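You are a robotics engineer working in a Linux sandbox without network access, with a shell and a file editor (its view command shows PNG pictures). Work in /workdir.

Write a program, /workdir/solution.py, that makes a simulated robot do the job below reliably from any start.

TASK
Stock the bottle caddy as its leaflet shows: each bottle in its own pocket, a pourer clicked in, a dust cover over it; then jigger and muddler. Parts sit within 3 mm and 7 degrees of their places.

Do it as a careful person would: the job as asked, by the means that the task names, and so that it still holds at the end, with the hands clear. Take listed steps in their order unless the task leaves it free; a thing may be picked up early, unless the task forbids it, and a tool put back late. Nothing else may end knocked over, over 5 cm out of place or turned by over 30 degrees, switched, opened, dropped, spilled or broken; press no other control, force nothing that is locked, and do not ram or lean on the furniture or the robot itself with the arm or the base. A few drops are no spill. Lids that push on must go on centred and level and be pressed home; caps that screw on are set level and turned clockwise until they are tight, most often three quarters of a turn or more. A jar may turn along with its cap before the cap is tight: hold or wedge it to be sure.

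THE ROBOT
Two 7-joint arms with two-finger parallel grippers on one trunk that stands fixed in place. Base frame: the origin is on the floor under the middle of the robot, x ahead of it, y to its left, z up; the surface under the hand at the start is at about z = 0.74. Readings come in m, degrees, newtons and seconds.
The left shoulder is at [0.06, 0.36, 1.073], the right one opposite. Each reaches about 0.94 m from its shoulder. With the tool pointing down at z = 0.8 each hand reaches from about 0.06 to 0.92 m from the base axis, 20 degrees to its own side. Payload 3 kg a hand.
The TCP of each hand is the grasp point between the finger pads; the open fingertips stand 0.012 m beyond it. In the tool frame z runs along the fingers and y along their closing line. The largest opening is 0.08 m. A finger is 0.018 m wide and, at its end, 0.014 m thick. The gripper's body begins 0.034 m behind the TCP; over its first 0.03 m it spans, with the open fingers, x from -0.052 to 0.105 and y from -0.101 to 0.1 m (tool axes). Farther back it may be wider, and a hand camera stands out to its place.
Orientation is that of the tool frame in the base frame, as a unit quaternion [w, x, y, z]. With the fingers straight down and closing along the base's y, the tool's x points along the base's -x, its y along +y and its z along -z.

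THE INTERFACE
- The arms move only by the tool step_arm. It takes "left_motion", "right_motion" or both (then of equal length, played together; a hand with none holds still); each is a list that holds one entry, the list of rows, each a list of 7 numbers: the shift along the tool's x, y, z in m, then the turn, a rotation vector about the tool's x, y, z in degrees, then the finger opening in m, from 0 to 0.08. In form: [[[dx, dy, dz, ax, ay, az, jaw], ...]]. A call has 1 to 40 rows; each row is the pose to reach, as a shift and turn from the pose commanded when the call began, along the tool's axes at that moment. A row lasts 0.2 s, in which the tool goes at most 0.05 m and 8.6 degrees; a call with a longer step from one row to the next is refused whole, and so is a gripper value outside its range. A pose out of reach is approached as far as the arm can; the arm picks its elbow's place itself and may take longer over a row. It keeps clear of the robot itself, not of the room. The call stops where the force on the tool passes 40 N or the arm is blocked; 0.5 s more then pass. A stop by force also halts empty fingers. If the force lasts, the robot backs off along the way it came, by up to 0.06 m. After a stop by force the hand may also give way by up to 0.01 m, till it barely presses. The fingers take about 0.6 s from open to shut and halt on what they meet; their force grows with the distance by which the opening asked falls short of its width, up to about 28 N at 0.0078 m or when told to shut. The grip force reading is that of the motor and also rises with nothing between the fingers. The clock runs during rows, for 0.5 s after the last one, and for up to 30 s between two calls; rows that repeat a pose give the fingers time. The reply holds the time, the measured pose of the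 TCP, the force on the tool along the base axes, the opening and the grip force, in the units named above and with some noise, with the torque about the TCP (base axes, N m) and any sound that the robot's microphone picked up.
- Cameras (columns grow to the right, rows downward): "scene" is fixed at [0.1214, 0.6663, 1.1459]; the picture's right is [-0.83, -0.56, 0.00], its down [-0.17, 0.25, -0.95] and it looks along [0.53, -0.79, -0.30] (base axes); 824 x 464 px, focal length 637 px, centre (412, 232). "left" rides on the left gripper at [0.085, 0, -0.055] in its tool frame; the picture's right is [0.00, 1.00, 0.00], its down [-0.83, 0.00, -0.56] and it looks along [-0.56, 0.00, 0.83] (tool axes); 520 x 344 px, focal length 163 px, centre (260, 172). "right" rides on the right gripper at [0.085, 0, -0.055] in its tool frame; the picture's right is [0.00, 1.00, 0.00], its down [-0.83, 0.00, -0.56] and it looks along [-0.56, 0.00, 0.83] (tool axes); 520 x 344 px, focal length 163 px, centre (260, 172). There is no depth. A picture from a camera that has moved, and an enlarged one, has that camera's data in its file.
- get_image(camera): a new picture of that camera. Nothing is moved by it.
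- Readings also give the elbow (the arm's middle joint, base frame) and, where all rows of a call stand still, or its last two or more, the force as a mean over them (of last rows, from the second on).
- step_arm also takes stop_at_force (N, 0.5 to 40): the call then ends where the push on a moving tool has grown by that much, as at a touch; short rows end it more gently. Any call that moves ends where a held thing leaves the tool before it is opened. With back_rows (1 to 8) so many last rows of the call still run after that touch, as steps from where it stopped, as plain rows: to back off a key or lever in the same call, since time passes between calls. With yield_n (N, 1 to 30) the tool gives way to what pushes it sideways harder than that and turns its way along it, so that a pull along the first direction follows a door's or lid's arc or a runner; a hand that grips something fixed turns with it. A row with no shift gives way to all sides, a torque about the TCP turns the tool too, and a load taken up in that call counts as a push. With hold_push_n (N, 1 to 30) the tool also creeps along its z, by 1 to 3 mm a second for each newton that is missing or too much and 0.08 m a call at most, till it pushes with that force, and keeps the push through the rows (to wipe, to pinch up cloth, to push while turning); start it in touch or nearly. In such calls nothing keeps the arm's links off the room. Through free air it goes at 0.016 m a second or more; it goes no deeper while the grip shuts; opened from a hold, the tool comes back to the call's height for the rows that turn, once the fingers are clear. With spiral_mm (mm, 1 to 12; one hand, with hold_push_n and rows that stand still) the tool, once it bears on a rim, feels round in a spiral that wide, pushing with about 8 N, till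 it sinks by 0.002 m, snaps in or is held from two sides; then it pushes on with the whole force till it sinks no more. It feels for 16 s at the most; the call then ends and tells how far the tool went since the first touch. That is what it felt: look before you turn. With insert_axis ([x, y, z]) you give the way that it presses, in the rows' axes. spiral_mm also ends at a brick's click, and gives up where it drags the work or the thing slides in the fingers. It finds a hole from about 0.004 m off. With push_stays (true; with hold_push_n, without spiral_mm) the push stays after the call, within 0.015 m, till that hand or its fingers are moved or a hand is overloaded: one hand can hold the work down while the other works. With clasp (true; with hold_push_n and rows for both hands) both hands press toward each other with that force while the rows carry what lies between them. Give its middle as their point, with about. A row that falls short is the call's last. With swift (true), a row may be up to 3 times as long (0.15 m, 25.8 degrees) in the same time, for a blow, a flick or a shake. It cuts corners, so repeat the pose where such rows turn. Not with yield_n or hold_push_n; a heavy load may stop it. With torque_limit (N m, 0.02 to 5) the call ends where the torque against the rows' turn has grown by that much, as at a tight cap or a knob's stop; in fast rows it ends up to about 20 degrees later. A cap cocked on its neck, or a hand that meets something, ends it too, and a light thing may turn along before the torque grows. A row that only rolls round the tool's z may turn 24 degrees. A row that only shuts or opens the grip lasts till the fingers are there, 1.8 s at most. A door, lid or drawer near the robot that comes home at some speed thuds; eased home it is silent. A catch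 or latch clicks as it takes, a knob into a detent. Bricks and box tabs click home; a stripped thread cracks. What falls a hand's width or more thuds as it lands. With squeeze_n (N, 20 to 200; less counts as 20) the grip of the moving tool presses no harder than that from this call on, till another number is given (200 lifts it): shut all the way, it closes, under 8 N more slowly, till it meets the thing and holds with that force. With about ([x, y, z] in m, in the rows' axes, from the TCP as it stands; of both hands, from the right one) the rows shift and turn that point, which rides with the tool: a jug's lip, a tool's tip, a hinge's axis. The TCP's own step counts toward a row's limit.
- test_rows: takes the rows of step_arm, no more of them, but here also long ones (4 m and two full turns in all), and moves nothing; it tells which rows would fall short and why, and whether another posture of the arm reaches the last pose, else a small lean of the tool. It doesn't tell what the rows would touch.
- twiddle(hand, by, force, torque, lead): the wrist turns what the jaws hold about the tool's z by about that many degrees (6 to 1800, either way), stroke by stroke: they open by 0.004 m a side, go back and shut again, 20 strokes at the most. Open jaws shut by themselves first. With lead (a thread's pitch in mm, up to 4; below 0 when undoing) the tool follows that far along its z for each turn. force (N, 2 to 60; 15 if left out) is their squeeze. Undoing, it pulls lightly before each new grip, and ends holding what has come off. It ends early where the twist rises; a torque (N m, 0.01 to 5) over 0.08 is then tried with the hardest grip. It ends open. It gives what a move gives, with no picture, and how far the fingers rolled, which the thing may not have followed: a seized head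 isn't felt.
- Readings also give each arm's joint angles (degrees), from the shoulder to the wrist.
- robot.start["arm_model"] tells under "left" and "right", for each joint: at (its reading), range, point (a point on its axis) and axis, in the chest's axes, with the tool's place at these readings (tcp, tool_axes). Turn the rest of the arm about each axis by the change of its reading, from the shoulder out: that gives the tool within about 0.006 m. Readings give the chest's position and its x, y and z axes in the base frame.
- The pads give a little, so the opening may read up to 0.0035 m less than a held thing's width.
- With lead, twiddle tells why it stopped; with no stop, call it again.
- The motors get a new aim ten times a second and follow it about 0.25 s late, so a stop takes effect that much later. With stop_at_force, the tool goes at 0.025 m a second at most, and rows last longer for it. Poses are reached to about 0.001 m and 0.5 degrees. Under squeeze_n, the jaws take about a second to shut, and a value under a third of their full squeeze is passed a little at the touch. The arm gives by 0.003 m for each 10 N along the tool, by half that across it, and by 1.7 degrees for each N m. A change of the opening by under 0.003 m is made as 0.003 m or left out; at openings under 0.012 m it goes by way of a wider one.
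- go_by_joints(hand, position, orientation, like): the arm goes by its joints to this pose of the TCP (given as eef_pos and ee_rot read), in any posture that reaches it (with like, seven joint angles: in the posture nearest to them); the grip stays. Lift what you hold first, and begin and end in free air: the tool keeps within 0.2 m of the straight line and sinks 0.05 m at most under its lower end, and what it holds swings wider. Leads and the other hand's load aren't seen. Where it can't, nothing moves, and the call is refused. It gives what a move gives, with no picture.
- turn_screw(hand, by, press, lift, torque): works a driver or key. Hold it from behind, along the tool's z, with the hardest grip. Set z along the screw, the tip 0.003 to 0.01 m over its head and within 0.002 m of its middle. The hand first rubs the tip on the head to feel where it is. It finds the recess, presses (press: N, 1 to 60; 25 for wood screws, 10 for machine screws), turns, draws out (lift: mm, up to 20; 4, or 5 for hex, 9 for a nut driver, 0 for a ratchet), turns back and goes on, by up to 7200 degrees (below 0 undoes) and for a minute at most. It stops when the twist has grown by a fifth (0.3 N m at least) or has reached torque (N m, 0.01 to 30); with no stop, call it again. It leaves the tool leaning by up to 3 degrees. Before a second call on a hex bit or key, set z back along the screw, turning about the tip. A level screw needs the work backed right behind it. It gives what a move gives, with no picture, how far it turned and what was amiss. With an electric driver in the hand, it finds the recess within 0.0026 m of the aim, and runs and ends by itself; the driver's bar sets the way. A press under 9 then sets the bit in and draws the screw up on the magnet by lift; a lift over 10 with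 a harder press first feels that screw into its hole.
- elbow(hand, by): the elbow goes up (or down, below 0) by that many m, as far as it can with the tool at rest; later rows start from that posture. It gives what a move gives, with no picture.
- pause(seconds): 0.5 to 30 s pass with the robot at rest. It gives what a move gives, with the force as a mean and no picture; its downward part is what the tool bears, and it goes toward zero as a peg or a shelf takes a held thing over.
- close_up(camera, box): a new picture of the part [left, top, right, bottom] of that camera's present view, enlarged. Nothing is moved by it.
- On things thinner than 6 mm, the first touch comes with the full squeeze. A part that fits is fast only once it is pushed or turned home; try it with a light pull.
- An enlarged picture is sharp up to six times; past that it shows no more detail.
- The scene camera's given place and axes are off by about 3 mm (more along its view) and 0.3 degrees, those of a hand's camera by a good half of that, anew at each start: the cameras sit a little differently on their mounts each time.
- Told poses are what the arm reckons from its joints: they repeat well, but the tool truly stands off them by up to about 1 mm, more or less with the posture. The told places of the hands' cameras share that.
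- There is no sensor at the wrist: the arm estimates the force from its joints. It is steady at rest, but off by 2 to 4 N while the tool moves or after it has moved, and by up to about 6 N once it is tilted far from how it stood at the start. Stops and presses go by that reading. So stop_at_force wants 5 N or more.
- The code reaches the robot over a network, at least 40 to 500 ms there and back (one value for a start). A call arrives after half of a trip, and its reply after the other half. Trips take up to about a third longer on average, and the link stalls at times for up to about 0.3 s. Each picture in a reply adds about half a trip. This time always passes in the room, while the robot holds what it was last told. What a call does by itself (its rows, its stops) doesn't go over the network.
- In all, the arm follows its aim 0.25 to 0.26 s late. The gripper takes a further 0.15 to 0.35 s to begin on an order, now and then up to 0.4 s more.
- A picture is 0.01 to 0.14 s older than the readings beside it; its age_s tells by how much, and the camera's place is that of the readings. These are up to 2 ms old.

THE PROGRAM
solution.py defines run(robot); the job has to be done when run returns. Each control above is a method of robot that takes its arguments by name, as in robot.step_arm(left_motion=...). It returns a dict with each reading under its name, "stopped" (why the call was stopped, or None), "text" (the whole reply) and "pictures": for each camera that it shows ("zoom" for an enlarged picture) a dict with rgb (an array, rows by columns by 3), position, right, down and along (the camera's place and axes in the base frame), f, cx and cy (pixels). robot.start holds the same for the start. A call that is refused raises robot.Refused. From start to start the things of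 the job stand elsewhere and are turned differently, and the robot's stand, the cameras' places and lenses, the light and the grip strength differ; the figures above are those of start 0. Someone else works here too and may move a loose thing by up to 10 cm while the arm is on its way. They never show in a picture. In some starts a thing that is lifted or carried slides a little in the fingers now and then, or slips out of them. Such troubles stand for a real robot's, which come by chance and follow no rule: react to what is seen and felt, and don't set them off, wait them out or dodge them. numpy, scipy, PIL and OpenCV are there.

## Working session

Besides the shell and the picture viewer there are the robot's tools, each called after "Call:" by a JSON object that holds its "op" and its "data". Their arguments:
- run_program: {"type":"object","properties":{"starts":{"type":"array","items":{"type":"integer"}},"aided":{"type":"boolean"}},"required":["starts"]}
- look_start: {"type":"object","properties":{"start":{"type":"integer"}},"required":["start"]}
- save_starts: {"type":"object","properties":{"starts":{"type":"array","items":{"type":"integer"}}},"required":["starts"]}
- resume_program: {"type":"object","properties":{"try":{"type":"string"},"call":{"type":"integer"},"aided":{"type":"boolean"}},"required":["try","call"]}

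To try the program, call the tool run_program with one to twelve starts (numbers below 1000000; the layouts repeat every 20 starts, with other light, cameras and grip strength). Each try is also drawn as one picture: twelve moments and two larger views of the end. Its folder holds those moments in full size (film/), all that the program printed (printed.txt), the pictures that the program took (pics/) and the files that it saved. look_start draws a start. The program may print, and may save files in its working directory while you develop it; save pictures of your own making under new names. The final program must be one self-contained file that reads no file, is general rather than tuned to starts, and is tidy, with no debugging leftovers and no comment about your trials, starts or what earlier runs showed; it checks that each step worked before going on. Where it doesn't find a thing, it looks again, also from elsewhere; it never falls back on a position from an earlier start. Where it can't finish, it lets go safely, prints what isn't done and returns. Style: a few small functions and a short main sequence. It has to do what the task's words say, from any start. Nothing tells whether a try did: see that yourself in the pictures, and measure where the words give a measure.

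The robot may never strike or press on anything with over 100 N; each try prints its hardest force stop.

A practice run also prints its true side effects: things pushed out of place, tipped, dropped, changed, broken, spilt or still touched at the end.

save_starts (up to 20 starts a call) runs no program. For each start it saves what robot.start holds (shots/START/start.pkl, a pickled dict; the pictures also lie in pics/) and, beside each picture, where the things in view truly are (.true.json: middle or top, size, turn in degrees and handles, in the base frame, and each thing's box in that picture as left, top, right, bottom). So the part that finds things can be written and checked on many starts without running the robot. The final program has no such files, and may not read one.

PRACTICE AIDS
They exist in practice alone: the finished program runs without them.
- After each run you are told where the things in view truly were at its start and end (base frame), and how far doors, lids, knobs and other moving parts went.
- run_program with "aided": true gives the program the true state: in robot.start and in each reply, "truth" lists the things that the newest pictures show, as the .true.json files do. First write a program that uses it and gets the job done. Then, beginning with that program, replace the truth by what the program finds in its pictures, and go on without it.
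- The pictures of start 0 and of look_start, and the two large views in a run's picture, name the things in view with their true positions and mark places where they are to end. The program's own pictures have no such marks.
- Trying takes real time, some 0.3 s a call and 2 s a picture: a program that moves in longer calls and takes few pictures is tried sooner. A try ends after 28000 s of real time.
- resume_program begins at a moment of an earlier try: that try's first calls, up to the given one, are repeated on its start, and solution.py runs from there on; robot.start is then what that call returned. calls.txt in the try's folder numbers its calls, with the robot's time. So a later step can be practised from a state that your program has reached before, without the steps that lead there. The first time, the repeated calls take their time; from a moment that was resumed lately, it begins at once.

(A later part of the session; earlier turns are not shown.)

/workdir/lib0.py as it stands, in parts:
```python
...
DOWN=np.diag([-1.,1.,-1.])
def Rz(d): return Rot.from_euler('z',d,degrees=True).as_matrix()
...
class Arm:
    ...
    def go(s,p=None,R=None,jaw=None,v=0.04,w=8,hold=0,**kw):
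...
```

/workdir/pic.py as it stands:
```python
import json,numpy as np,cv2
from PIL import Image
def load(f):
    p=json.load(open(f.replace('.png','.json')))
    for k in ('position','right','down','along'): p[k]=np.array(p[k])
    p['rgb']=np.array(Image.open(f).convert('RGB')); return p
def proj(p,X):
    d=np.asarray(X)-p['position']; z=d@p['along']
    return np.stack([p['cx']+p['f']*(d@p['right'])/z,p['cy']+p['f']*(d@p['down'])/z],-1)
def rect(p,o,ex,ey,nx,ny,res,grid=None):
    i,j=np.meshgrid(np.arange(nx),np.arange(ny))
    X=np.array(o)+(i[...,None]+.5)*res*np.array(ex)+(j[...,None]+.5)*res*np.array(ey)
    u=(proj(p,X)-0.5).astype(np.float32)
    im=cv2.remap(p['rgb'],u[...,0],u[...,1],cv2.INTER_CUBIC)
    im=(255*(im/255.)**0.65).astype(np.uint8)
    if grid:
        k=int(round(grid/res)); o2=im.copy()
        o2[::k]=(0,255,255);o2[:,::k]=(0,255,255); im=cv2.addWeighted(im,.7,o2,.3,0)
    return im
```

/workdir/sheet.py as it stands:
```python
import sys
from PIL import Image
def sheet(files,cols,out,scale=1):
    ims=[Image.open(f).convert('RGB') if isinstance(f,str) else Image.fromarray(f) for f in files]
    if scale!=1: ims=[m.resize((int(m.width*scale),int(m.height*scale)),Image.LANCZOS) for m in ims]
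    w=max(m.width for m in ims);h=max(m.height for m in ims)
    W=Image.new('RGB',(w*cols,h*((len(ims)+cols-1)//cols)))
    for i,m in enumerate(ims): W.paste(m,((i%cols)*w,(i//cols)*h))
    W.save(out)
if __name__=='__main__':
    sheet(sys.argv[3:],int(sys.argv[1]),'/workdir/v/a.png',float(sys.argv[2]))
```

Call:
{"op": "run_program", "data": {"starts": [28,30,31,32,33,34,35,36,37,38,39], "aided": true}}

```text
start 28: the program ran to its end; ended at 24 s after 17 calls; force stops 0; side effects: none; picture: runs/006_start28/film.png
truly, at the start (base frame, m): bottle caddy middle [0.803, -0.162, 0.765], turned -89.0 degrees; white rum bottle middle [0.968, 0.2, 0.82], turned -168.0 degrees; dust cover middle [0.67, -0.026, 0.77], turned 104.0 degrees; cacao liqueur bottle middle [0.709, 0.193, 0.82], turned -52.0 degrees; dust cover middle [0.639, -0.392, 0.77], turned -2.0 degrees; banana liqueur bottle middle [0.661, -0.138, 0.82], turned 10.0 degrees; dust cover middle [0.656, -0.511, 0.77], turned 76.0 degrees; blue curacao bottle middle [0.726, 0.054, 0.82], turned -152.0 degrees; dust cover middle [0.932, -0.444, 0.77], turned -141.0 degrees; brass jigger middle [0.607, 0.111, 0.777], turned -164.0 degrees; beech muddler middle [0.825, -0.41, 0.817], turned -97.0 degrees; pourer middle [0.625, -0.228, 0.752], turned 92.0 degrees; pourer middle [0.657, -0.483, 0.752], turned -95.0 degrees; pourer middle [0.836, -0.366, 0.762], turned -149.0 degrees; pourer middle [0.808, -0.513, 0.752], turned 66.0 degrees; red nozzle middle [0.64, 0.51, 0.751], turned -90.0 degrees
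truly, at the end (base frame, m): bottle caddy middle [0.803, -0.162, 0.765], turned -89.0 degrees; white rum bottle middle [0.968, 0.2, 0.82], turned -168.0 degrees; dust cover middle [0.67, -0.026, 0.77], turned 104.0 degrees; cacao liqueur bottle middle [0.709, 0.193, 0.82], turned -52.0 degrees; dust cover middle [0.639, -0.392, 0.77], turned -2.0 degrees; banana liqueur bottle middle [0.661, -0.138, 0.82], turned 10.0 degrees; dust cover middle [0.656, -0.511, 0.77], turned 76.0 degrees; blue curacao bottle middle [0.726, 0.054, 0.82], turned -152.0 degrees; dust cover middle [0.932, -0.444, 0.77], turned -141.0 degrees; brass jigger middle [0.607, 0.111, 0.777], turned -164.0 degrees; beech muddler middle [0.825, -0.41, 0.817], turned -97.0 degrees; pourer middle [0.625, -0.228, 0.752], turned 92.0 degrees; pourer middle [0.657, -0.483, 0.752], turned -95.0 degrees; pourer middle [0.836, -0.366, 0.762], turned -149.0 degrees; pourer middle [0.808, -0.513, 0.752], turned 66.0 degrees; caddy leaflet middle [0.997, -0.147, 0.873], turned -89.0 degrees

start 30: the program ran to its end; ended at 21 s after 17 calls; force stops 0; side effects: none; picture: runs/006_start30/film.png
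truly, at the start (base frame, m): bottle caddy middle [0.692, -0.16, 0.765], turned -90.0 degrees; white rum bottle middle [0.567, 0.042, 0.82], turned 46.0 degrees; dust cover middle [0.479, -0.283, 0.77], turned 92.0 degrees; cacao liqueur bottle middle [0.71, 0.053, 0.82], turned 70.0 degrees; dust cover middle [0.529, -0.459, 0.77], turned 116.0 degrees; banana liqueur bottle middle [0.566, -0.187, 0.82], turned -20.0 degrees; dust cover middle [0.539, -0.088, 0.77], turned 72.0 degrees; blue curacao bottle middle [0.695, 0.168, 0.82], turned 77.0 degrees; dust cover middle [0.652, -0.53, 0.77], turned 151.0 degrees; brass jigger middle [0.572, 0.131, 0.777], turned -68.0 degrees; beech muddler middle [0.744, -0.407, 0.817], turned -78.0 degrees; pourer middle [0.473, -0.522, 0.752], turned 94.0 degrees; pourer middle [0.541, -0.35, 0.752], turned -58.0 degrees; pourer middle [0.738, -0.498, 0.752], turned 143.0 degrees; pourer middle [0.58, -0.277, 0.752], turned 1.0 degrees; cream charger middle [0.56, 0.28, 0.782], turned -90.0 degrees
truly, at the end (base frame, m): bottle caddy middle [0.692, -0.16, 0.765], turned -90.0 degrees; white rum bottle middle [0.567, 0.042, 0.82], turned 46.0 degrees; dust cover middle [0.479, -0.283, 0.77], turned 92.0 degrees; cacao liqueur bottle middle [0.71, 0.053, 0.82], turned 70.0 degrees; dust cover middle [0.529, -0.459, 0.77], turned 116.0 degrees; banana liqueur bottle middle [0.566, -0.187, 0.82], turned -20.0 degrees; dust cover middle [0.539, -0.088, 0.77], turned 72.0 degrees; blue curacao bottle middle [0.695, 0.168, 0.82], turned 77.0 degrees; dust cover middle [0.652, -0.53, 0.77], turned 151.0 degrees; brass jigger middle [0.572, 0.131, 0.777], turned -68.0 degrees; beech muddler middle [0.744, -0.407, 0.817],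 turned -78.0 degrees; pourer middle [0.473, -0.522, 0.752], turned 94.0 degrees; pourer middle [0.541, -0.35, 0.752], turned -58.0 degrees; pourer middle [0.738, -0.498, 0.752], turned 143.0 degrees; pourer middle [0.58, -0.277, 0.752], turned 1.0 degrees; caddy leaflet middle [0.896, -0.15, 0.873], turned -90.0 degrees

start 31: the program ran to its end; ended at 19 s after 17 calls; force stops 0; side effects: none; picture: runs/006_start31/film.png
truly, at the start (base frame, m): bottle caddy middle [0.527, -0.103, 0.765], turned -85.0 degrees; white rum bottle middle [0.404, 0.216, 0.82], turned -67.0 degrees; dust cover middle [0.412, 0.132, 0.77], turned 172.0 degrees; cacao liqueur bottle middle [0.496, 0.182, 0.82], turned -63.0 degrees; dust cover middle [0.645, -0.368, 0.77], turned 38.0 degrees; banana liqueur bottle middle [0.587, 0.135, 0.82], turned -179.0 degrees; dust cover middle [0.352, -0.134, 0.77], turned 37.0 degrees; blue curacao bottle middle [0.495, 0.104, 0.82], turned -74.0 degrees; dust cover middle [0.528, -0.465, 0.77], turned 53.0 degrees; brass jigger middle [0.388, 0.024, 0.777], turned 147.0 degrees; beech muddler middle [0.578, -0.362, 0.817], turned -86.0 degrees; pourer middle [0.323, -0.037, 0.752], turned 121.0 degrees; pourer middle [0.326, -0.313, 0.752], turned 77.0 degrees; pourer middle [0.396, -0.397, 0.752], turned 31.0 degrees; pourer middle [0.343, -0.438, 0.752], turned 101.0 degrees; pourer drying block middle [0.518, -0.366, 0.76], turned -86.0 degrees
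truly, at the end (base frame, m): bottle caddy middle [0.527, -0.103, 0.765], turned -85.0 degrees; white rum bottle middle [0.404, 0.216, 0.82], turned -67.0 degrees; dust cover middle [0.412, 0.132, 0.77], turned 172.0 degrees; cacao liqueur bottle middle [0.496, 0.182, 0.82], turned -63.0 degrees; dust cover middle [0.645, -0.368, 0.77], turned 38.0 degrees; banana liqueur bottle middle [0.587, 0.135, 0.82], turned -179.0 degrees; dust cover middle [0.352, -0.134, 0.77], turned 37.0 degrees; blue curacao bottle middle [0.495, 0.104, 0.82], turned -74.0 degrees; dust cover middle [0.528, -0.465, 0.77], turned 53.0 degrees; brass jigger middle [0.388, 0.024, 0.777], turned 147.0 degrees; beech muddler middle [0.578, -0.362, 0.817], turned -86.0 degrees; pourer middle [0.323, -0.037, 0.752], turned 121.0 degrees; pourer middle [0.326, -0.313, 0.752], turned 77.0 degrees; pourer middle [0.396, -0.397, 0.752], turned 31.0 degrees; pourer middle [0.343, -0.438, 0.752], turned 101.0 degrees; caddy leaflet middle [0.742, -0.042, 0.873], turned -87.0 degrees

start 32: the program ran to its end; ended at 22 s after 17 calls; force stops 0; side effects: none; picture: runs/006_start32/film.png
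truly, at the start (base frame, m): bottle caddy middle [0.599, -0.074, 0.765], turned -91.0 degrees; white rum bottle middle [0.701, 0.237, 0.82], turned 82.0 degrees; dust cover middle [0.439, -0.374, 0.77], turned 72.0 degrees; cacao liqueur bottle middle [0.482, 0.115, 0.82], turned 180.0 degrees; dust cover middle [0.716, -0.146, 0.77], turned 88.0 degrees; banana liqueur bottle middle [0.535, 0.241, 0.82], turned -32.0 degrees; dust cover middle [0.526, -0.462, 0.77], turned -102.0 degrees; blue curacao bottle middle [0.669, 0.149, 0.82], turned -163.0 degrees; dust cover middle [0.461, -0.153, 0.77], turned -133.0 degrees; brass jigger middle [0.456, 0.019, 0.777], turned 63.0 degrees; beech muddler middle [0.688, -0.348, 0.817], turned -86.0 degrees; pourer middle [0.674, -0.469, 0.752], turned -75.0 degrees; pourer middle [0.657, -0.266, 0.75], turned 138.0 degrees; pourer middle [0.592, -0.448, 0.752], turned 92.0 degrees; pourer middle [0.521, -0.31, 0.752], turned 66.0 degrees; pourer drying block middle [0.628, -0.352, 0.76], turned -86.0 degrees
truly, at the end (base frame, m): bottle caddy middle [0.599, -0.074, 0.765], turned -91.0 degrees; white rum bottle middle [0.701, 0.237, 0.82], turned 82.0 degrees; dust cover middle [0.439, -0.374, 0.77], turned 72.0 degrees; cacao liqueur bottle middle [0.482, 0.115, 0.82], turned 180.0 degrees; dust cover middle [0.716, -0.146, 0.77], turned 88.0 degrees; banana liqueur bottle middle [0.535, 0.241, 0.82], turned -32.0 degrees; dust cover middle [0.526, -0.462, 0.77], turned -102.0 degrees; blue curacao bottle middle [0.669, 0.149, 0.82], turned -163.0 degrees; dust cover middle [0.461, -0.153, 0.77], turned -133.0 degrees; brass jigger middle [0.456, 0.019, 0.777], turned 63.0 degrees; beech muddler middle [0.688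, -0.348, 0.817], turned -86.0 degrees; pourer middle [0.674, -0.469, 0.752], turned -75.0 degrees; pourer middle [0.657, -0.266, 0.75], turned 138.0 degrees; pourer middle [0.592, -0.448, 0.752], turned 92.0 degrees; pourer middle [0.521, -0.31, 0.752], turned 66.0 degrees; cream charger middle [0.51, 0.33, 0.782], turned -90.0 degrees

start 33: the program ran to its end; ended at 19 s after 17 calls; force stops 0; side effects: none; picture: runs/006_start33/film.png
truly, at the start (base frame, m): bottle caddy middle [0.683, -0.107, 0.765], turned -91.0 degrees; white rum bottle middle [0.617, 0.175, 0.82], turned 14.0 degrees; dust cover middle [0.563, -0.183, 0.77], turned 177.0 degrees; cacao liqueur bottle middle [0.53, 0.18, 0.82], turned -92.0 degrees; dust cover middle [0.542, -0.03, 0.77], turned -179.0 degrees; banana liqueur bottle middle [0.819, 0.202, 0.82], turned -37.0 degrees; dust cover middle [0.537, -0.424, 0.77], turned -144.0 degrees; blue curacao bottle middle [0.534, -0.108, 0.82], turned 22.0 degrees; dust cover middle [0.626, -0.483, 0.77], turned -54.0 degrees; brass jigger middle [0.538, 0.055, 0.777], turned -29.0 degrees; beech muddler middle [0.748, -0.346, 0.817], turned -90.0 degrees; pourer middle [0.462, -0.244, 0.752], turned -49.0 degrees; pourer middle [0.602, -0.294, 0.754], turned -135.0 degrees; pourer middle [0.782, -0.427, 0.75], turned -28.0 degrees; pourer middle [0.463, -0.411, 0.752], turned 88.0 degrees; cream charger middle [0.56, 0.33, 0.782], turned -90.0 degrees
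truly, at the end (base frame, m): bottle caddy middle [0.683, -0.107, 0.765], turned -91.0 degrees; white rum bottle middle [0.617, 0.175, 0.82], turned 14.0 degrees; dust cover middle [0.563, -0.183, 0.77], turned 177.0 degrees; cacao liqueur bottle middle [0.53, 0.18, 0.82], turned -92.0 degrees; dust cover middle [0.542, -0.03, 0.77], turned -179.0 degrees; banana liqueur bottle middle [0.819, 0.202, 0.82], turned -37.0 degrees; dust cover middle [0.537, -0.424, 0.77], turned -144.0 degrees; blue curacao bottle middle [0.534, -0.108, 0.82], turned 22.0 degrees; dust cover middle [0.626, -0.483, 0.77], turned -54.0 degrees; brass jigger middle [0.538, 0.055, 0.777], turned -29.0 degrees; beech muddler middle [0.748, -0.346, 0.817], turned -90.0 degrees; pourer middle [0.462, -0.244, 0.752], turned -49.0 degrees; pourer middle [0.602, -0.294, 0.754], turned -135.0 degrees; pourer middle [0.782, -0.427, 0.75], turned -28.0 degrees; pourer middle [0.463, -0.411, 0.752], turned 88.0 degrees; caddy leaflet middle [0.897, -0.073, 0.873], turned -90.0 degrees

start 34: the program ran to its end; ended at 26 s after 17 calls; force stops 0; side effects: none; picture: runs/006_start34/film.png
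truly, at the start (base frame, m): bottle caddy middle [0.492, -0.26, 0.765], turned -90.0 degrees; white rum bottle middle [0.504, 0.056, 0.82], turned -60.0 degrees; dust cover middle [0.325, -0.209, 0.77], turned 120.0 degrees; cacao liqueur bottle middle [0.365, -0.052, 0.82], turned -16.0 degrees; dust cover middle [0.363, -0.144, 0.77], turned -22.0 degrees; banana liqueur bottle middle [0.67, 0.02, 0.82], turned 101.0 degrees; dust cover middle [0.36, -0.366, 0.77], turned -50.0 degrees; blue curacao bottle middle [0.342, 0.096, 0.82], turned -162.0 degrees; dust cover middle [0.37, -0.269, 0.77], turned -95.0 degrees; brass jigger middle [0.45, -0.034, 0.777], turned 146.0 degrees; beech muddler middle [0.597, -0.554, 0.817], turned -88.0 degrees; pourer middle [0.552, -0.449, 0.753], turned -102.0 degrees; pourer middle [0.394, -0.62, 0.752], turned -112.0 degrees; pourer middle [0.657, -0.581, 0.752], turned 124.0 degrees; pourer middle [0.571, -0.645, 0.752], turned 38.0 degrees; pourer drying block middle [0.537, -0.556, 0.76], turned -88.0 degrees
truly, at the end (base frame, m): bottle caddy middle [0.492, -0.26, 0.765], turned -90.0 degrees; white rum bottle middle [0.504, 0.056, 0.82], turned -60.0 degrees; dust cover middle [0.325, -0.209, 0.77], turned 120.0 degrees; cacao liqueur bottle middle [0.365, -0.052, 0.82], turned -16.0 degrees; dust cover middle [0.363, -0.144, 0.77], turned -22.0 degrees; banana liqueur bottle middle [0.67, 0.02, 0.82], turned 101.0 degrees; dust cover middle [0.36, -0.366, 0.77], turned -50.0 degrees; blue curacao bottle middle [0.342, 0.096, 0.82], turned -162.0 degrees; dust cover middle [0.37, -0.269, 0.77], turned -95.0 degrees; brass jigger middle [0.45, -0.034, 0.777], turned 146.0 degrees; beech muddler middle [0.597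, -0.554, 0.817], turned -88.0 degrees; pourer middle [0.552, -0.449, 0.753], turned -102.0 degrees; pourer middle [0.394, -0.62, 0.752], turned -112.0 degrees; pourer middle [0.657, -0.581, 0.752], turned 124.0 degrees; pourer middle [0.571, -0.645, 0.752], turned 38.0 degrees; caddy leaflet middle [0.7, -0.271, 0.873], turned -90.0 degrees

start 35: the program ran to its end; ended at 27 s after 17 calls; force stops 0; side effects: none; picture: runs/006_start35/film.png
truly, at the start (base frame, m): bottle caddy middle [0.551, -0.126, 0.765], turned -89.0 degrees; white rum bottle middle [0.664, 0.238, 0.82], turned 108.0 degrees; dust cover middle [0.349, 0.013, 0.77], turned 176.0 degrees; cacao liqueur bottle middle [0.365, 0.196, 0.82], turned 84.0 degrees; dust cover middle [0.399, -0.166, 0.77], turned -9.0 degrees; banana liqueur bottle middle [0.519, 0.192, 0.82], turned 160.0 degrees; dust cover middle [0.355, -0.266, 0.77], turned -42.0 degrees; blue curacao bottle middle [0.418, 0.081, 0.82], turned -124.0 degrees; dust cover middle [0.38, -0.419, 0.77], turned -125.0 degrees; brass jigger middle [0.413, -0.08, 0.777], turned -19.0 degrees; beech muddler middle [0.604, -0.365, 0.817], turned -93.0 degrees; pourer middle [0.654, -0.349, 0.752], turned 0.0 degrees; pourer middle [0.526, -0.385, 0.762], turned -109.0 degrees; pourer middle [0.676, -0.395, 0.752], turned 139.0 degrees; pourer middle [0.431, -0.244, 0.752], turned 53.0 degrees; pourer drying block middle [0.544, -0.363, 0.76], turned -93.0 degrees
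truly, at the end (base frame, m): bottle caddy middle [0.551, -0.126, 0.765], turned -89.0 degrees; white rum bottle middle [0.664, 0.238, 0.82], turned 108.0 degrees; dust cover middle [0.349, 0.013, 0.77], turned 176.0 degrees; cacao liqueur bottle middle [0.365, 0.196, 0.82], turned 84.0 degrees; dust cover middle [0.399, -0.166, 0.77], turned -9.0 degrees; banana liqueur bottle middle [0.519, 0.192, 0.82], turned 160.0 degrees; dust cover middle [0.355, -0.266, 0.77], turned -42.0 degrees; blue curacao bottle middle [0.418, 0.081, 0.82], turned -124.0 degrees; dust cover middle [0.38, -0.419, 0.77], turned -125.0 degrees; brass jigger middle [0.413, -0.08, 0.777], turned -19.0 degrees; beech muddler middle [0.604, -0.365, 0.817], turned -93.0 degrees; pourer middle [0.654, -0.349, 0.752], turned 0.0 degrees; pourer middle [0.526, -0.385, 0.762], turned -109.0 degrees; pourer middle [0.676, -0.395, 0.752], turned 139.0 degrees; pourer middle [0.431, -0.244, 0.752], turned 53.0 degrees; caddy leaflet middle [0.744, -0.11, 0.873], turned -90.0 degrees

start 36: the program ran to its end; ended at 27 s after 17 calls; force stops 0; side effects: none; picture: runs/006_start36/film.png
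truly, at the start (base frame, m): bottle caddy middle [0.642, -0.11, 0.765], turned -90.0 degrees; white rum bottle middle [0.557, 0.26, 0.82], turned -177.0 degrees; dust cover middle [0.51, -0.261, 0.77], turned 175.0 degrees; cacao liqueur bottle middle [0.464, -0.062, 0.82], turned 96.0 degrees; dust cover middle [0.563, -0.446, 0.77], turned 167.0 degrees; banana liqueur bottle middle [0.694, 0.117, 0.82], turned -85.0 degrees; dust cover middle [0.44, -0.167, 0.77], turned 139.0 degrees; blue curacao bottle middle [0.842, 0.17, 0.82], turned 112.0 degrees; dust cover middle [0.446, -0.266, 0.77], turned -89.0 degrees; brass jigger middle [0.517, 0.185, 0.777], turned 29.0 degrees; beech muddler middle [0.694, -0.35, 0.817], turned -95.0 degrees; pourer middle [0.519, -0.143, 0.752], turned 163.0 degrees; pourer middle [0.747, -0.373, 0.752], turned -52.0 degrees; pourer middle [0.463, -0.451, 0.752], turned 89.0 degrees; pourer middle [0.503, -0.351, 0.753], turned 133.0 degrees; cream charger middle [0.55, 0.33, 0.782], turned -90.0 degrees
truly, at the end (base frame, m): bottle caddy middle [0.642, -0.11, 0.765], turned -90.0 degrees; white rum bottle middle [0.557, 0.26, 0.82], turned -177.0 degrees; dust cover middle [0.51, -0.261, 0.77], turned 175.0 degrees; cacao liqueur bottle middle [0.464, -0.062, 0.82], turned 96.0 degrees; dust cover middle [0.563, -0.446, 0.77], turned 167.0 degrees; banana liqueur bottle middle [0.694, 0.117, 0.82], turned -85.0 degrees; dust cover middle [0.44, -0.167, 0.77], turned 139.0 degrees; blue curacao bottle middle [0.842, 0.17, 0.82], turned 112.0 degrees; dust cover middle [0.446, -0.266, 0.77], turned -89.0 degrees; brass jigger middle [0.517, 0.185, 0.777], turned 29.0 degrees; beech muddler middle [0.694, -0.35, 0.817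], turned -95.0 degrees; pourer middle [0.519, -0.143, 0.752], turned 163.0 degrees; pourer middle [0.747, -0.373, 0.752], turned -52.0 degrees; pourer middle [0.463, -0.451, 0.752], turned 89.0 degrees; pourer middle [0.503, -0.351, 0.753], turned 133.0 degrees; caddy leaflet middle [0.844, -0.11, 0.873], turned -90.0 degrees

start 37: the program ran to its end; ended at 19 s after 17 calls; force stops 0; side effects: none; picture: runs/006_start37/film.png
truly, at the start (base frame, m): bottle caddy middle [0.642, -0.11, 0.765], turned -90.0 degrees; white rum bottle middle [0.586, 0.21, 0.82], turned -69.0 degrees; dust cover middle [0.482, -0.128, 0.77], turned -4.0 degrees; cacao liqueur bottle middle [0.49, 0.075, 0.82], turned 27.0 degrees; dust cover middle [0.474, -0.367, 0.77], turned 114.0 degrees; banana liqueur bottle middle [0.698, 0.108, 0.82], turned -152.0 degrees; dust cover middle [0.513, -0.483, 0.77], turned 80.0 degrees; blue curacao bottle middle [0.613, 0.089, 0.82], turned -8.0 degrees; dust cover middle [0.453, -0.481, 0.77], turned 97.0 degrees; brass jigger middle [0.474, -0.23, 0.777], turned 155.0 degrees; beech muddler middle [0.697, -0.36, 0.817], turned -93.0 degrees; pourer middle [0.428, -0.134, 0.752], turned -10.0 degrees; pourer middle [0.622, -0.465, 0.752], turned 44.0 degrees; pourer middle [0.412, -0.262, 0.752], turned -27.0 degrees; pourer middle [0.577, -0.346, 0.762], turned 163.0 degrees; pourer drying block middle [0.637, -0.357, 0.76], turned -93.0 degrees
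truly, at the end (base frame, m): bottle caddy middle [0.642, -0.11, 0.765], turned -90.0 degrees; white rum bottle middle [0.586, 0.21, 0.82], turned -69.0 degrees; dust cover middle [0.482, -0.128, 0.77], turned -4.0 degrees; cacao liqueur bottle middle [0.49, 0.075, 0.82], turned 27.0 degrees; dust cover middle [0.474, -0.367, 0.77], turned 114.0 degrees; banana liqueur bottle middle [0.698, 0.108, 0.82], turned -152.0 degrees; dust cover middle [0.513, -0.483, 0.77], turned 80.0 degrees; blue curacao bottle middle [0.613, 0.089, 0.82], turned -8.0 degrees; dust cover middle [0.453, -0.481, 0.77], turned 97.0 degrees; brass jigger middle [0.474, -0.23, 0.777], turned 155.0 degrees; beech muddler middle [0.697, -0.36, 0.817], turned -93.0 degrees; pourer middle [0.428, -0.134, 0.752], turned -10.0 degrees; pourer middle [0.622, -0.465, 0.752], turned 44.0 degrees; pourer middle [0.412, -0.262, 0.752], turned -27.0 degrees; pourer middle [0.577, -0.346, 0.762], turned 163.0 degrees; caddy leaflet middle [0.844, -0.11, 0.873], turned -90.0 degrees

start 38: the program ran to its end; ended at 19 s after 17 calls; force stops 0; side effects: none; picture: runs/006_start38/film.png
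truly, at the start (base frame, m): bottle caddy middle [0.745, -0.135, 0.765], turned -87.0 degrees; white rum bottle middle [0.733, 0.124, 0.82], turned -24.0 degrees; dust cover middle [0.532, -0.295, 0.77], turned 7.0 degrees; cacao liqueur bottle middle [0.575, 0.16, 0.82], turned 155.0 degrees; dust cover middle [0.696, -0.482, 0.77], turned -163.0 degrees; banana liqueur bottle middle [0.588, -0.023, 0.82], turned -78.0 degrees; dust cover middle [0.528, -0.145, 0.77], turned -128.0 degrees; blue curacao bottle middle [0.682, 0.257, 0.82], turned 83.0 degrees; dust cover middle [0.577, -0.427, 0.77], turned 38.0 degrees; brass jigger middle [0.653, 0.112, 0.777], turned -121.0 degrees; beech muddler middle [0.795, -0.365, 0.817], turned -90.0 degrees; pourer middle [0.633, -0.469, 0.752], turned 97.0 degrees; pourer middle [0.847, -0.369, 0.752], turned 36.0 degrees; pourer middle [0.787, -0.437, 0.752], turned -146.0 degrees; pourer middle [0.607, -0.141, 0.752], turned -145.0 degrees; cream charger middle [0.61, 0.33, 0.782], turned -90.0 degrees
truly, at the end (base frame, m): bottle caddy middle [0.745, -0.135, 0.765], turned -87.0 degrees; white rum bottle middle [0.733, 0.124, 0.82], turned -24.0 degrees; dust cover middle [0.532, -0.295, 0.77], turned 7.0 degrees; cacao liqueur bottle middle [0.575, 0.16, 0.82], turned 155.0 degrees; dust cover middle [0.696, -0.482, 0.77], turned -163.0 degrees; banana liqueur bottle middle [0.588, -0.023, 0.82], turned -78.0 degrees; dust cover middle [0.528, -0.145, 0.77], turned -128.0 degrees; blue curacao bottle middle [0.682, 0.257, 0.82], turned 83.0 degrees; dust cover middle [0.577, -0.427, 0.77], turned 38.0 degrees; brass jigger middle [0.653, 0.112, 0.777], turned -121.0 degrees; beech muddler middle [0.795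, -0.365, 0.817], turned -90.0 degrees; pourer middle [0.633, -0.469, 0.752], turned 97.0 degrees; pourer middle [0.847, -0.369, 0.752], turned 36.0 degrees; pourer middle [0.787, -0.437, 0.752], turned -146.0 degrees; pourer middle [0.607, -0.141, 0.752], turned -145.0 degrees; caddy leaflet middle [0.944, -0.11, 0.873], turned -90.0 degrees

start 39: the program ran to its end; ended at 22 s after 17 calls; force stops 0; side effects: none; picture: runs/006_start39/film.png
truly, at the start (base frame, m): bottle caddy middle [0.539, -0.077, 0.765], turned -89.0 degrees; white rum bottle middle [0.563, 0.236, 0.82], turned 29.0 degrees; dust cover middle [0.396, -0.199, 0.77], turned 47.0 degrees; cacao liqueur bottle middle [0.379, 0.137, 0.82], turned -7.0 degrees; dust cover middle [0.446, 0.129, 0.77], turned 16.0 degrees; banana liqueur bottle middle [0.582, 0.15, 0.82], turned -1.0 degrees; dust cover middle [0.718, -0.396, 0.77], turned 58.0 degrees; blue curacao bottle middle [0.408, -0.031, 0.82], turned -156.0 degrees; dust cover middle [0.331, -0.198, 0.77], turned 131.0 degrees; brass jigger middle [0.371, -0.135, 0.777], turned 89.0 degrees; beech muddler middle [0.565, -0.337, 0.817], turned -102.0 degrees; pourer middle [0.32, -0.328, 0.752], turned -62.0 degrees; pourer middle [0.575, -0.254, 0.752], turned 78.0 degrees; pourer middle [0.528, -0.443, 0.753], turned 78.0 degrees; pourer middle [0.412, -0.495, 0.752], turned -107.0 degrees; pourer drying block middle [0.507, -0.324, 0.76], turned -102.0 degrees
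truly, at the end (base frame, m): bottle caddy middle [0.539, -0.077, 0.765], turned -89.0 degrees; white rum bottle middle [0.563, 0.236, 0.82], turned 29.0 degrees; dust cover middle [0.396, -0.199, 0.77], turned 47.0 degrees; cacao liqueur bottle middle [0.379, 0.137, 0.82], turned -7.0 degrees; dust cover middle [0.446, 0.129, 0.77], turned 16.0 degrees; banana liqueur bottle middle [0.582, 0.15, 0.82], turned -1.0 degrees; dust cover middle [0.718, -0.396, 0.77], turned 58.0 degrees; blue curacao bottle middle [0.408, -0.031, 0.82], turned -156.0 degrees; dust cover middle [0.331, -0.198, 0.77], turned 131.0 degrees; brass jigger middle [0.371, -0.135, 0.777], turned 89.0 degrees; beech muddler middle [0.565, -0.337, 0.817], turned -102.0 degrees; pourer middle [0.32, -0.328, 0.752], turned -62.0 degrees; pourer middle [0.575, -0.254, 0.752], turned 78.0 degrees; pourer middle [0.528, -0.443, 0.753], turned 78.0 degrees; pourer middle [0.412, -0.495, 0.752], turned -107.0 degrees; caddy leaflet middle [0.742, -0.105, 0.873], turned -90.0 degrees
```

```bash
cd /workdir; cat > data.py <<'E'
import json,glob,pickle,numpy as np
from pic import *
LEAF={0:(.787,-.178,-89),1:(.99,-.148,-87),2:(.844,-.092,-91),3:(.844,-.11,-90),4:(.744,-.11,-90),5:(.746,-.123,-91),6:(.743,-.112,-92),7:(.944,-.11,-90),8:(.997,-.147,-89),9:(.839,-.164,-92),10:(.896,-.15,-90),11:(.742,-.042,-87),12:(None),13:(.897,-.073,-90),14:(.7,-.271,-90),15:(.744,-.11,-90),16:(.844,-.11,-90),17:(.844,-.11,-90),18:(.944,-.11,-90),19:(.742,-.105,-90)}
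def truth(s):
    s%=20; th={}
    for c in ['scene','left','right']:
        for t in json.load(open(f'/workdir/shots/{s}/pics/000_{c}.true.json'))['things']:
            th[(t['name'],tuple(t['centre']))]=t
    return list(th.values())
def named(s,n): return [t for t in truth(s) if n in t['name'] and not (n=='pourer' and 'block' in t['name'])]
def survey(s):
    d=sorted(glob.glob(f'/workdir/runs/00[56]_start{20+s}'))[-1]
    return [load(f) for f in sorted(glob.glob(d+'/pics/*.png')) if '/000_' not in f]
E
python3 - <<'E'
from data import *
from sheet import sheet
out=[]
for s in range(20):
    c=named(s,'caddy')[0]['centre']; p=survey(s)[3]; p0=survey(s)[2]
    o=[c[0]+0.25,c[1]-0.08,0.748]
    a=rect(p,o,[0,-1,0],[-1,0,0],330,400,0.00125); b=rect(p0,o,[0,-1,0],[-1,0,0],330,400,0.00125)
    a[250:]=b[250:]
    cv2.putText(a,'%d x%.2f y%.2f'%(s,c[0],c[1]),(5,20),0,.6,(0,255,255),2); out.append(a)
sheet(out,5,'v/a.png')
E
```

```text
(no output)
```

View /workdir/v/a.png

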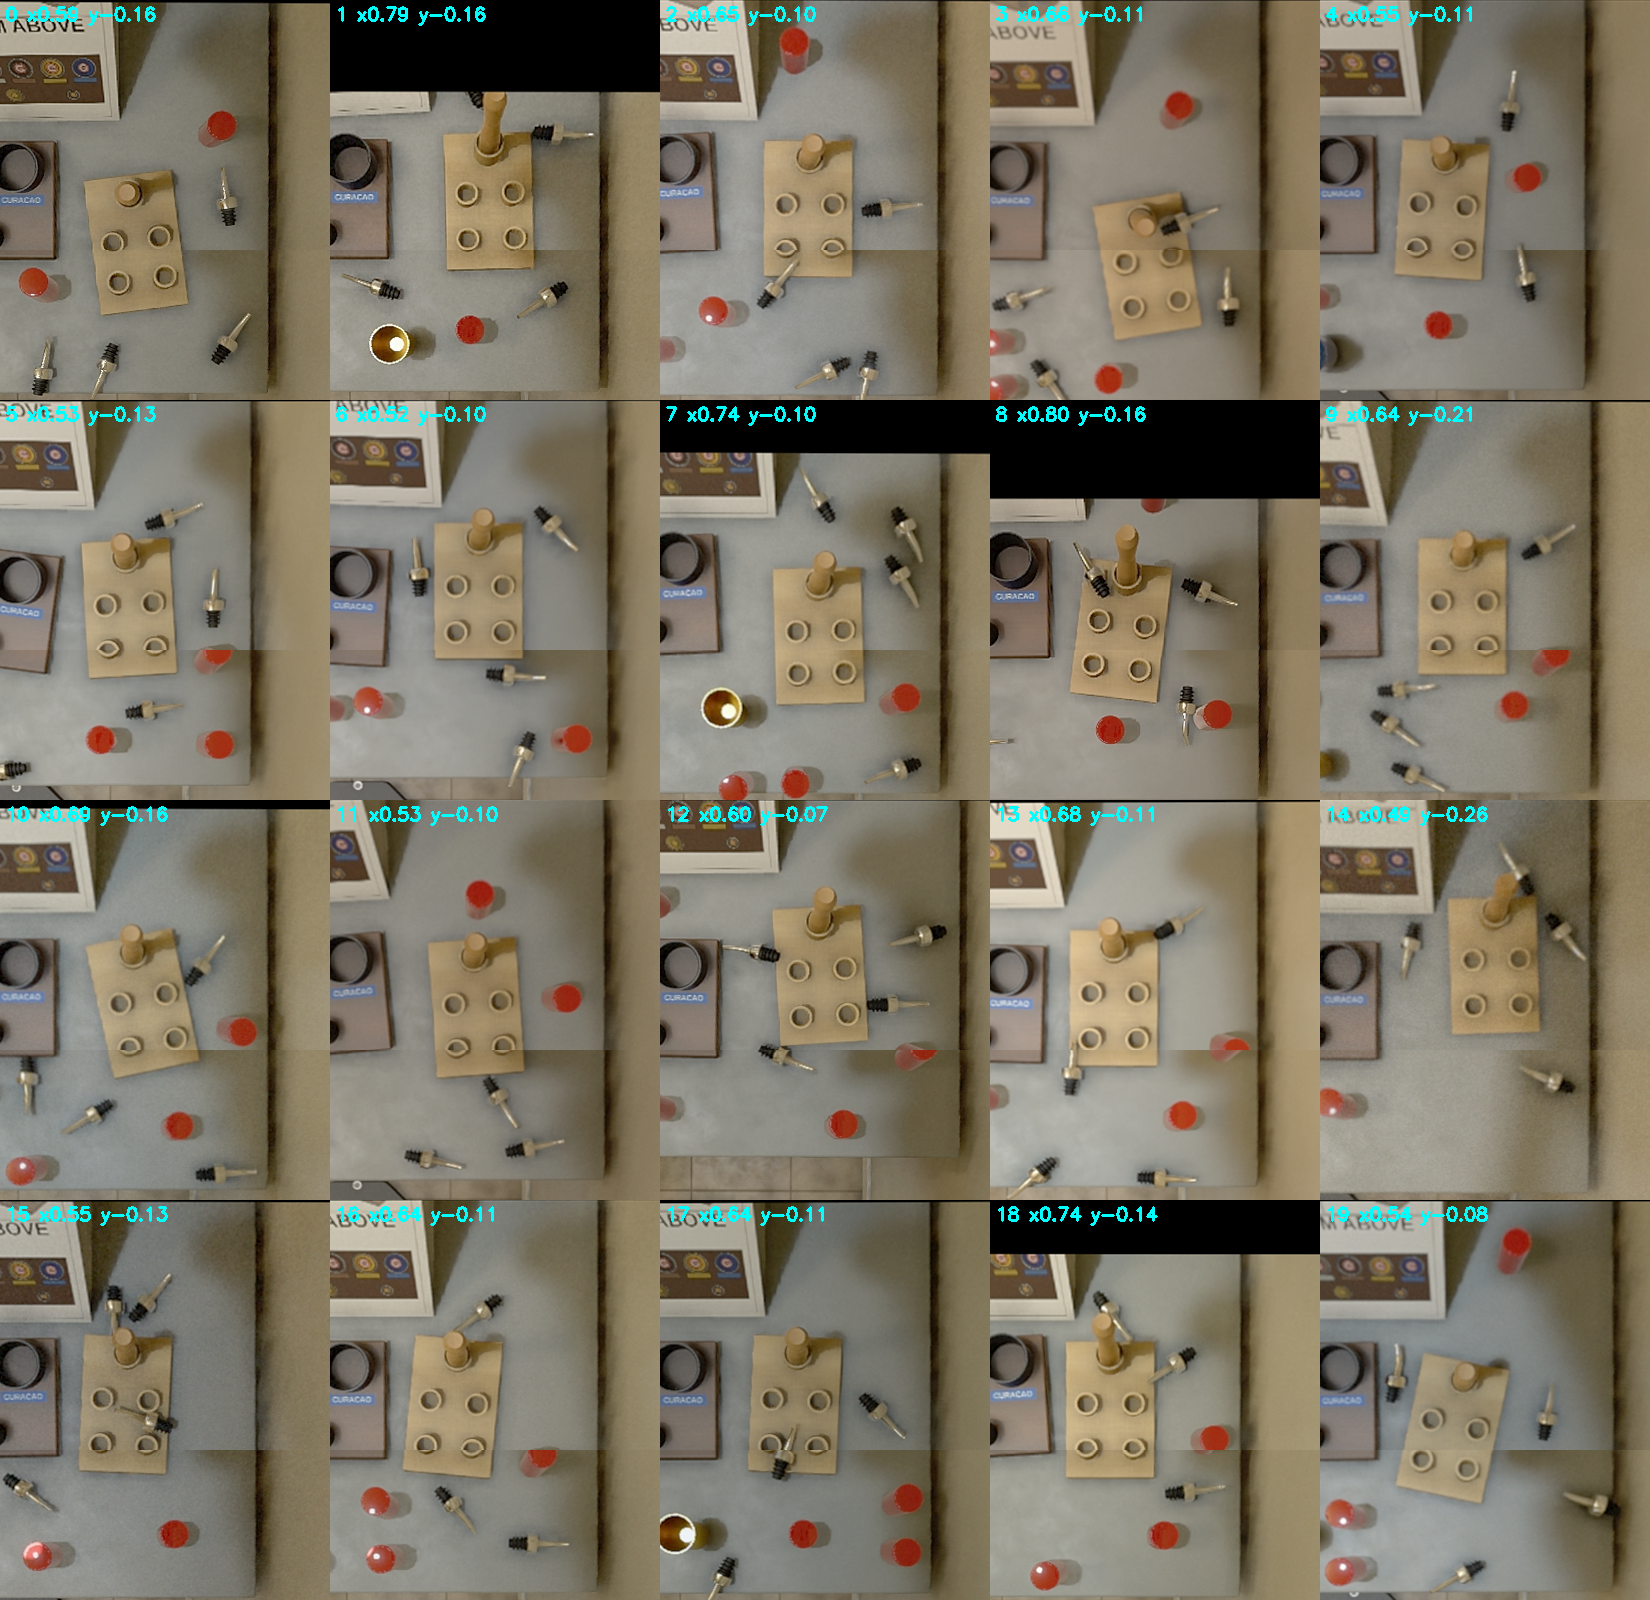

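```bash
cd /workdir
python3 - <<'E'
from data import *
from sheet import sheet
out=[]
a=np.array([np.cos(np.radians(98)),np.sin(np.radians(98)),0]); n=np.cross(a,[0,0,1])
c=np.array([0.319,-0.211,0.7525])
for f in ['015','019']:
    p=load(f'runs/003_start5/pics/{f}_zoom.png')
    v=c-p['position']; v-=a*(v@a); v/=np.linalg.norm(v); e=np.cross(v,a)
    out.append(rect(p,c-0.045*a-0.02*e,a,e,900,400,0.0001,0.005))
p=survey(0)[3]; yaw=np.radians(-82+90); ex=np.array([np.cos(yaw),np.sin(yaw),0]); ey=np.array([-np.sin(yaw),np.cos(yaw),0])
for f,z in [('023',0.765),('020',0.765)]:
    p=load(f'runs/004_start0/pics/{f}_zoom.png')
    out.append(rect(p,np.array([0.54,-0.411,z])-0.1*ex+0.06*ey,ex,-ey,667,400,0.0003,0.009999))
sheet(out,2,'v/a.png')
E
```

```text
(no output)
```

View /workdir/v/a.png

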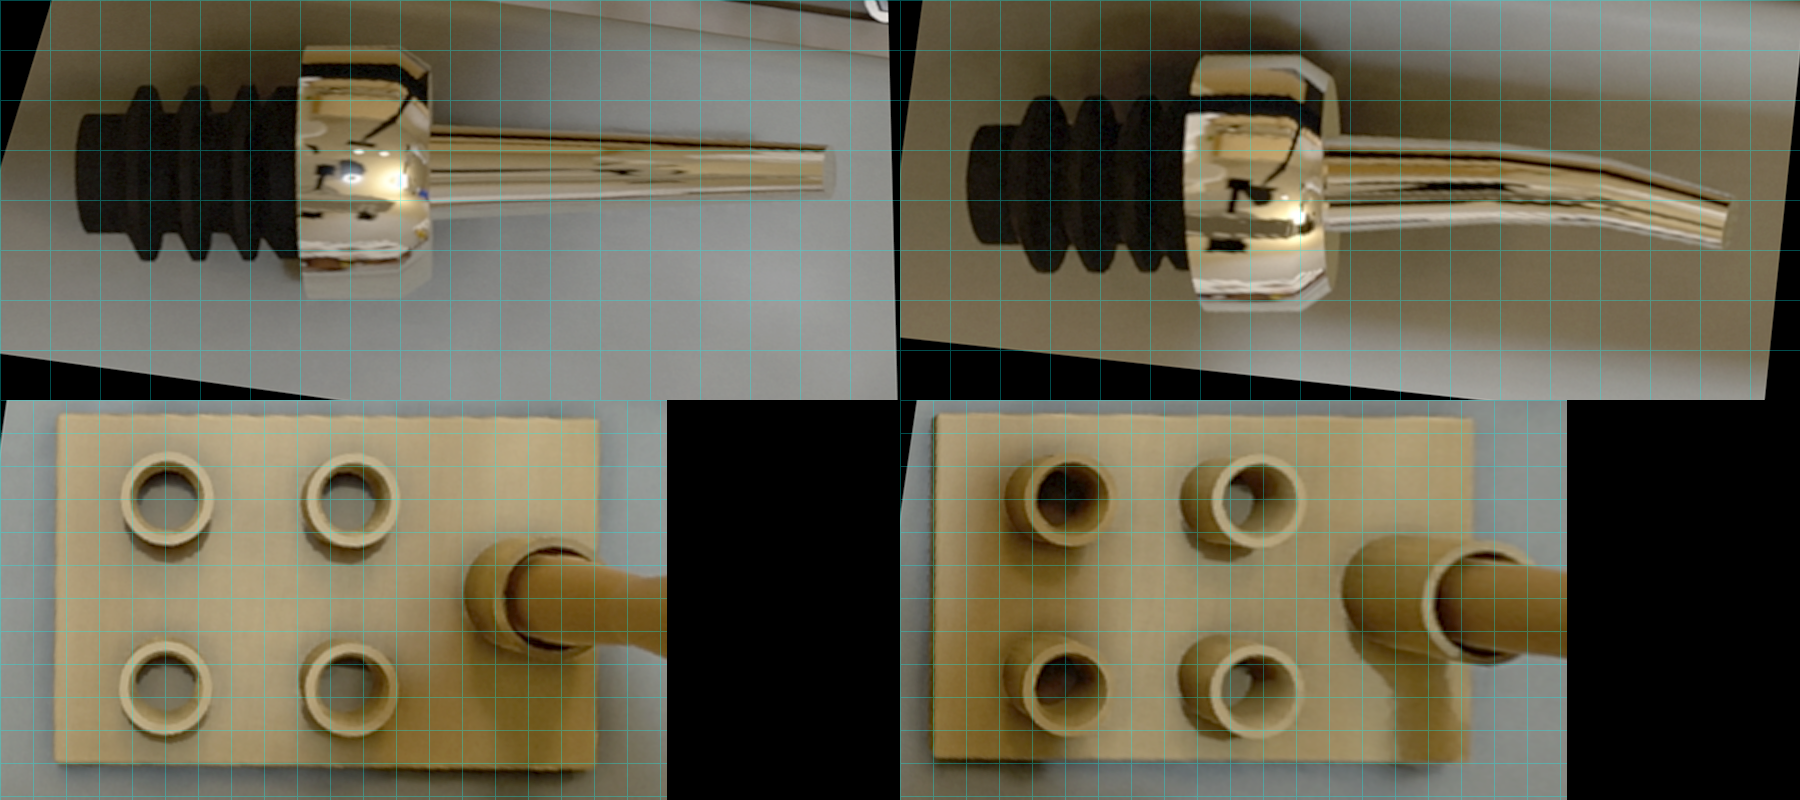

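```bash
cd /workdir
cat > probe.py <<'E'
def run(robot):
    L=Arm(robot,'left');R=Arm(robot,'right')
    L.go([0.4,0.4,1.15])
    R.go([0.55,-0.4,1.08],jaw=0.03)
    for n in [(0,1,0),(0,1,.4),(0,1,1),(0,1,3),(-.5,.87,.3),(-.87,.5,.3),(-1,0,.15),(-1,0,.4),(-1,0,.8),(-1,0,1.5),(-.87,-.5,.3),(0,-1,.4),(.87,.5,.4),(1,0,.4),(1,0,1.2)]:
        n=np.array(n)/np.linalg.norm(n)
        e=np.array([0,0,1.])-n*n[2];e/=np.linalg.norm(e)
        A=np.stack([n,e,np.cross(n,e)],1);B=np.stack([[0,-1.,0],[0,0,-1.],np.cross([0,-1.,0],[0,0,-1.])],1)
        Rr=B@A.T
        if n[0]>.5 and n[1]>0: R.go([0.55,-0.4,1.08],DOWN)
        if n[1]<-.9:
            R.go([0.55,-0.44,1.08],Rr)
        else: R.go([0.55,-0.44,1.08],Rr)
        r=R.go([0.55,-0.62,1.08],v=0.01,stop_at_force=5)
        print(np.round(n,2),R.mp[1],R.F,r['stopped'])
        R.go([0.55,-0.44,1.08])
        if n[1]<-.9: R.go([0.55,-0.4,1.08],Rz(-90)@DOWN)
E
cat lib0.py probe.py > solution.py
```

```text
(no output)
```

Call:
{"op": "run_program", "data": {"starts": [0]}}

```text
start 0: the program ran to its end; ended at 112 s after 49 calls; force stops 0; side effects: none; picture: runs/007_start0/film.png
truly, at the start (base frame, m): bottle caddy middle [0.592, -0.16, 0.765], turned -90.0 degrees; white rum bottle middle [0.752, 0.222, 0.82], turned 124.0 degrees; dust cover middle [0.462, -0.141, 0.77], turned -12.0 degrees; cacao liqueur bottle middle [0.663, 0.102, 0.82], turned -60.0 degrees; dust cover middle [0.481, -0.298, 0.77], turned -10.0 degrees; banana liqueur bottle middle [0.547, 0.073, 0.82], turned 111.0 degrees; dust cover middle [0.676, -0.505, 0.77], turned -34.0 degrees; blue curacao bottle middle [0.401, -0.04, 0.82], turned 56.0 degrees; dust cover middle [0.406, -0.189, 0.77], turned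 71.0 degrees; brass jigger middle [0.432, 0.122, 0.777], turned -76.0 degrees; beech muddler middle [0.6, -0.403, 0.817], turned -82.0 degrees; pourer middle [0.421, -0.529, 0.752], turned 146.0 degrees; pourer middle [0.379, -0.371, 0.752], turned -21.0 degrees; pourer middle [0.387, -0.298, 0.752], turned 168.0 degrees; pourer middle [0.599, -0.521, 0.752], turned -171.0 degrees; pourer drying block middle [0.54, -0.411, 0.76], turned -82.0 degrees
truly, at the end (base frame, m): bottle caddy middle [0.592, -0.16, 0.765], turned -90.0 degrees; white rum bottle middle [0.752, 0.222, 0.82], turned 124.0 degrees; dust cover middle [0.462, -0.141, 0.77], turned -12.0 degrees; cacao liqueur bottle middle [0.663, 0.102, 0.82], turned -60.0 degrees; dust cover middle [0.481, -0.298, 0.77], turned -10.0 degrees; banana liqueur bottle middle [0.547, 0.073, 0.82], turned 111.0 degrees; dust cover middle [0.676, -0.505, 0.77], turned -34.0 degrees; blue curacao bottle middle [0.401, -0.04, 0.82], turned 56.0 degrees; dust cover middle [0.406, -0.189, 0.77], turned 71.0 degrees; brass jigger middle [0.432, 0.122, 0.777], turned -76.0 degrees; beech muddler middle [0.6, -0.403, 0.817], turned -82.0 degrees; pourer middle [0.421, -0.529, 0.752], turned 146.0 degrees; pourer middle [0.379, -0.371, 0.752], turned -21.0 degrees; pourer middle [0.387, -0.298, 0.752], turned 168.0 degrees; pourer middle [0.599, -0.521, 0.752], turned -171.0 degrees; pourer drying block middle [0.54, -0.411, 0.76], turned -82.0 degrees
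ked; the commanded pose now lies on the row's line, as far along as the tool got
[0.   0.71 0.71] -0.5583 [0.5 3.6 0.2] stopped in row 13 (right hand): the force on the tool changed by as much as was asked; the commanded pose now lies on the row's line, as far along as the tool got
[0.   0.32 0.95] -0.5784 [1.1 5.7 0.4] stopped in row 15 (right hand): the force on the tool changed by as much as was asked; the commanded pose now lies on the row's line, as far along as the tool got
[-0.48  0.83  0.29] -0.5227 [-0.1  0.4 -0.6] stopped in row 9 (right hand): the force on the tool changed by as much as was asked; the commanded pose now lies on the row's line, as far along as the tool got
[-0.83  0.48  0.29] -0.4413 [-1.2  1.  -0.2] stopped in row 2 (right hand): the arm was blocked (forearm on something outside); the commanded pose is now the measured one
[-0.99  0.    0.15] -0.4415 [-0.6  2.8  1.6] stopped in row 3 (right hand): the arm was blocked (forearm on something outside); the commanded pose is now the measured one
[-0.93  0.    0.37] -0.4317 [2.2 1.  0.8] stopped in row 3 (right hand): the arm was blocked (forearm on something outside); the commanded pose is now the measured one
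[-0.78  0.    0.62] -0.4307 [ 0.6 -0.7 -0.3] stopped in row 3 (right hand): the arm was blocked (forearm on something outside); the commanded pose is now the measured one
[-0.55  0.    0.83] -0.4315 [-1.4 -0.5  1.3] stopped in row 2 (right hand): the arm was blocked; the commanded pose is now the measured one
[-0.83 -0.48  0.29] -0.4395 [-0.5  1.9 -0.4] stopped in row 2 (right hand): the force on the tool changed by as much as was asked; the commanded pose now lies on the row's line, as far along as the tool got
[ 0.   -0.93  0.37] -0.4294 [0.1 1.7 0.4] stopped in row 3 (right hand): the arm was blocked (forearm on something outside); the commanded pose is now the measured one
[0.81 0.46 0.37] -0.5327 [-1.   2.4  1.7] stopped in row 10 (right hand): the force on the tool changed by as much as was asked; the commanded pose now lies on the row's line, as far along as the tool got
[0.93 0.   0.37] -0.5239 [-1.2  2.8  0.9] stopped in row 10 (right hand): the force on the tool changed by as much as was asked; the commanded pose now lies on the row's line, as far along as the tool got
[0.64 0.   0.77] -0.5764 [0.8 2.4 1.2] stopped in row 15 (right hand): the force on the tool changed by as much as was asked; the commanded pose now lies on the row's line, as far along as the tool got
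```

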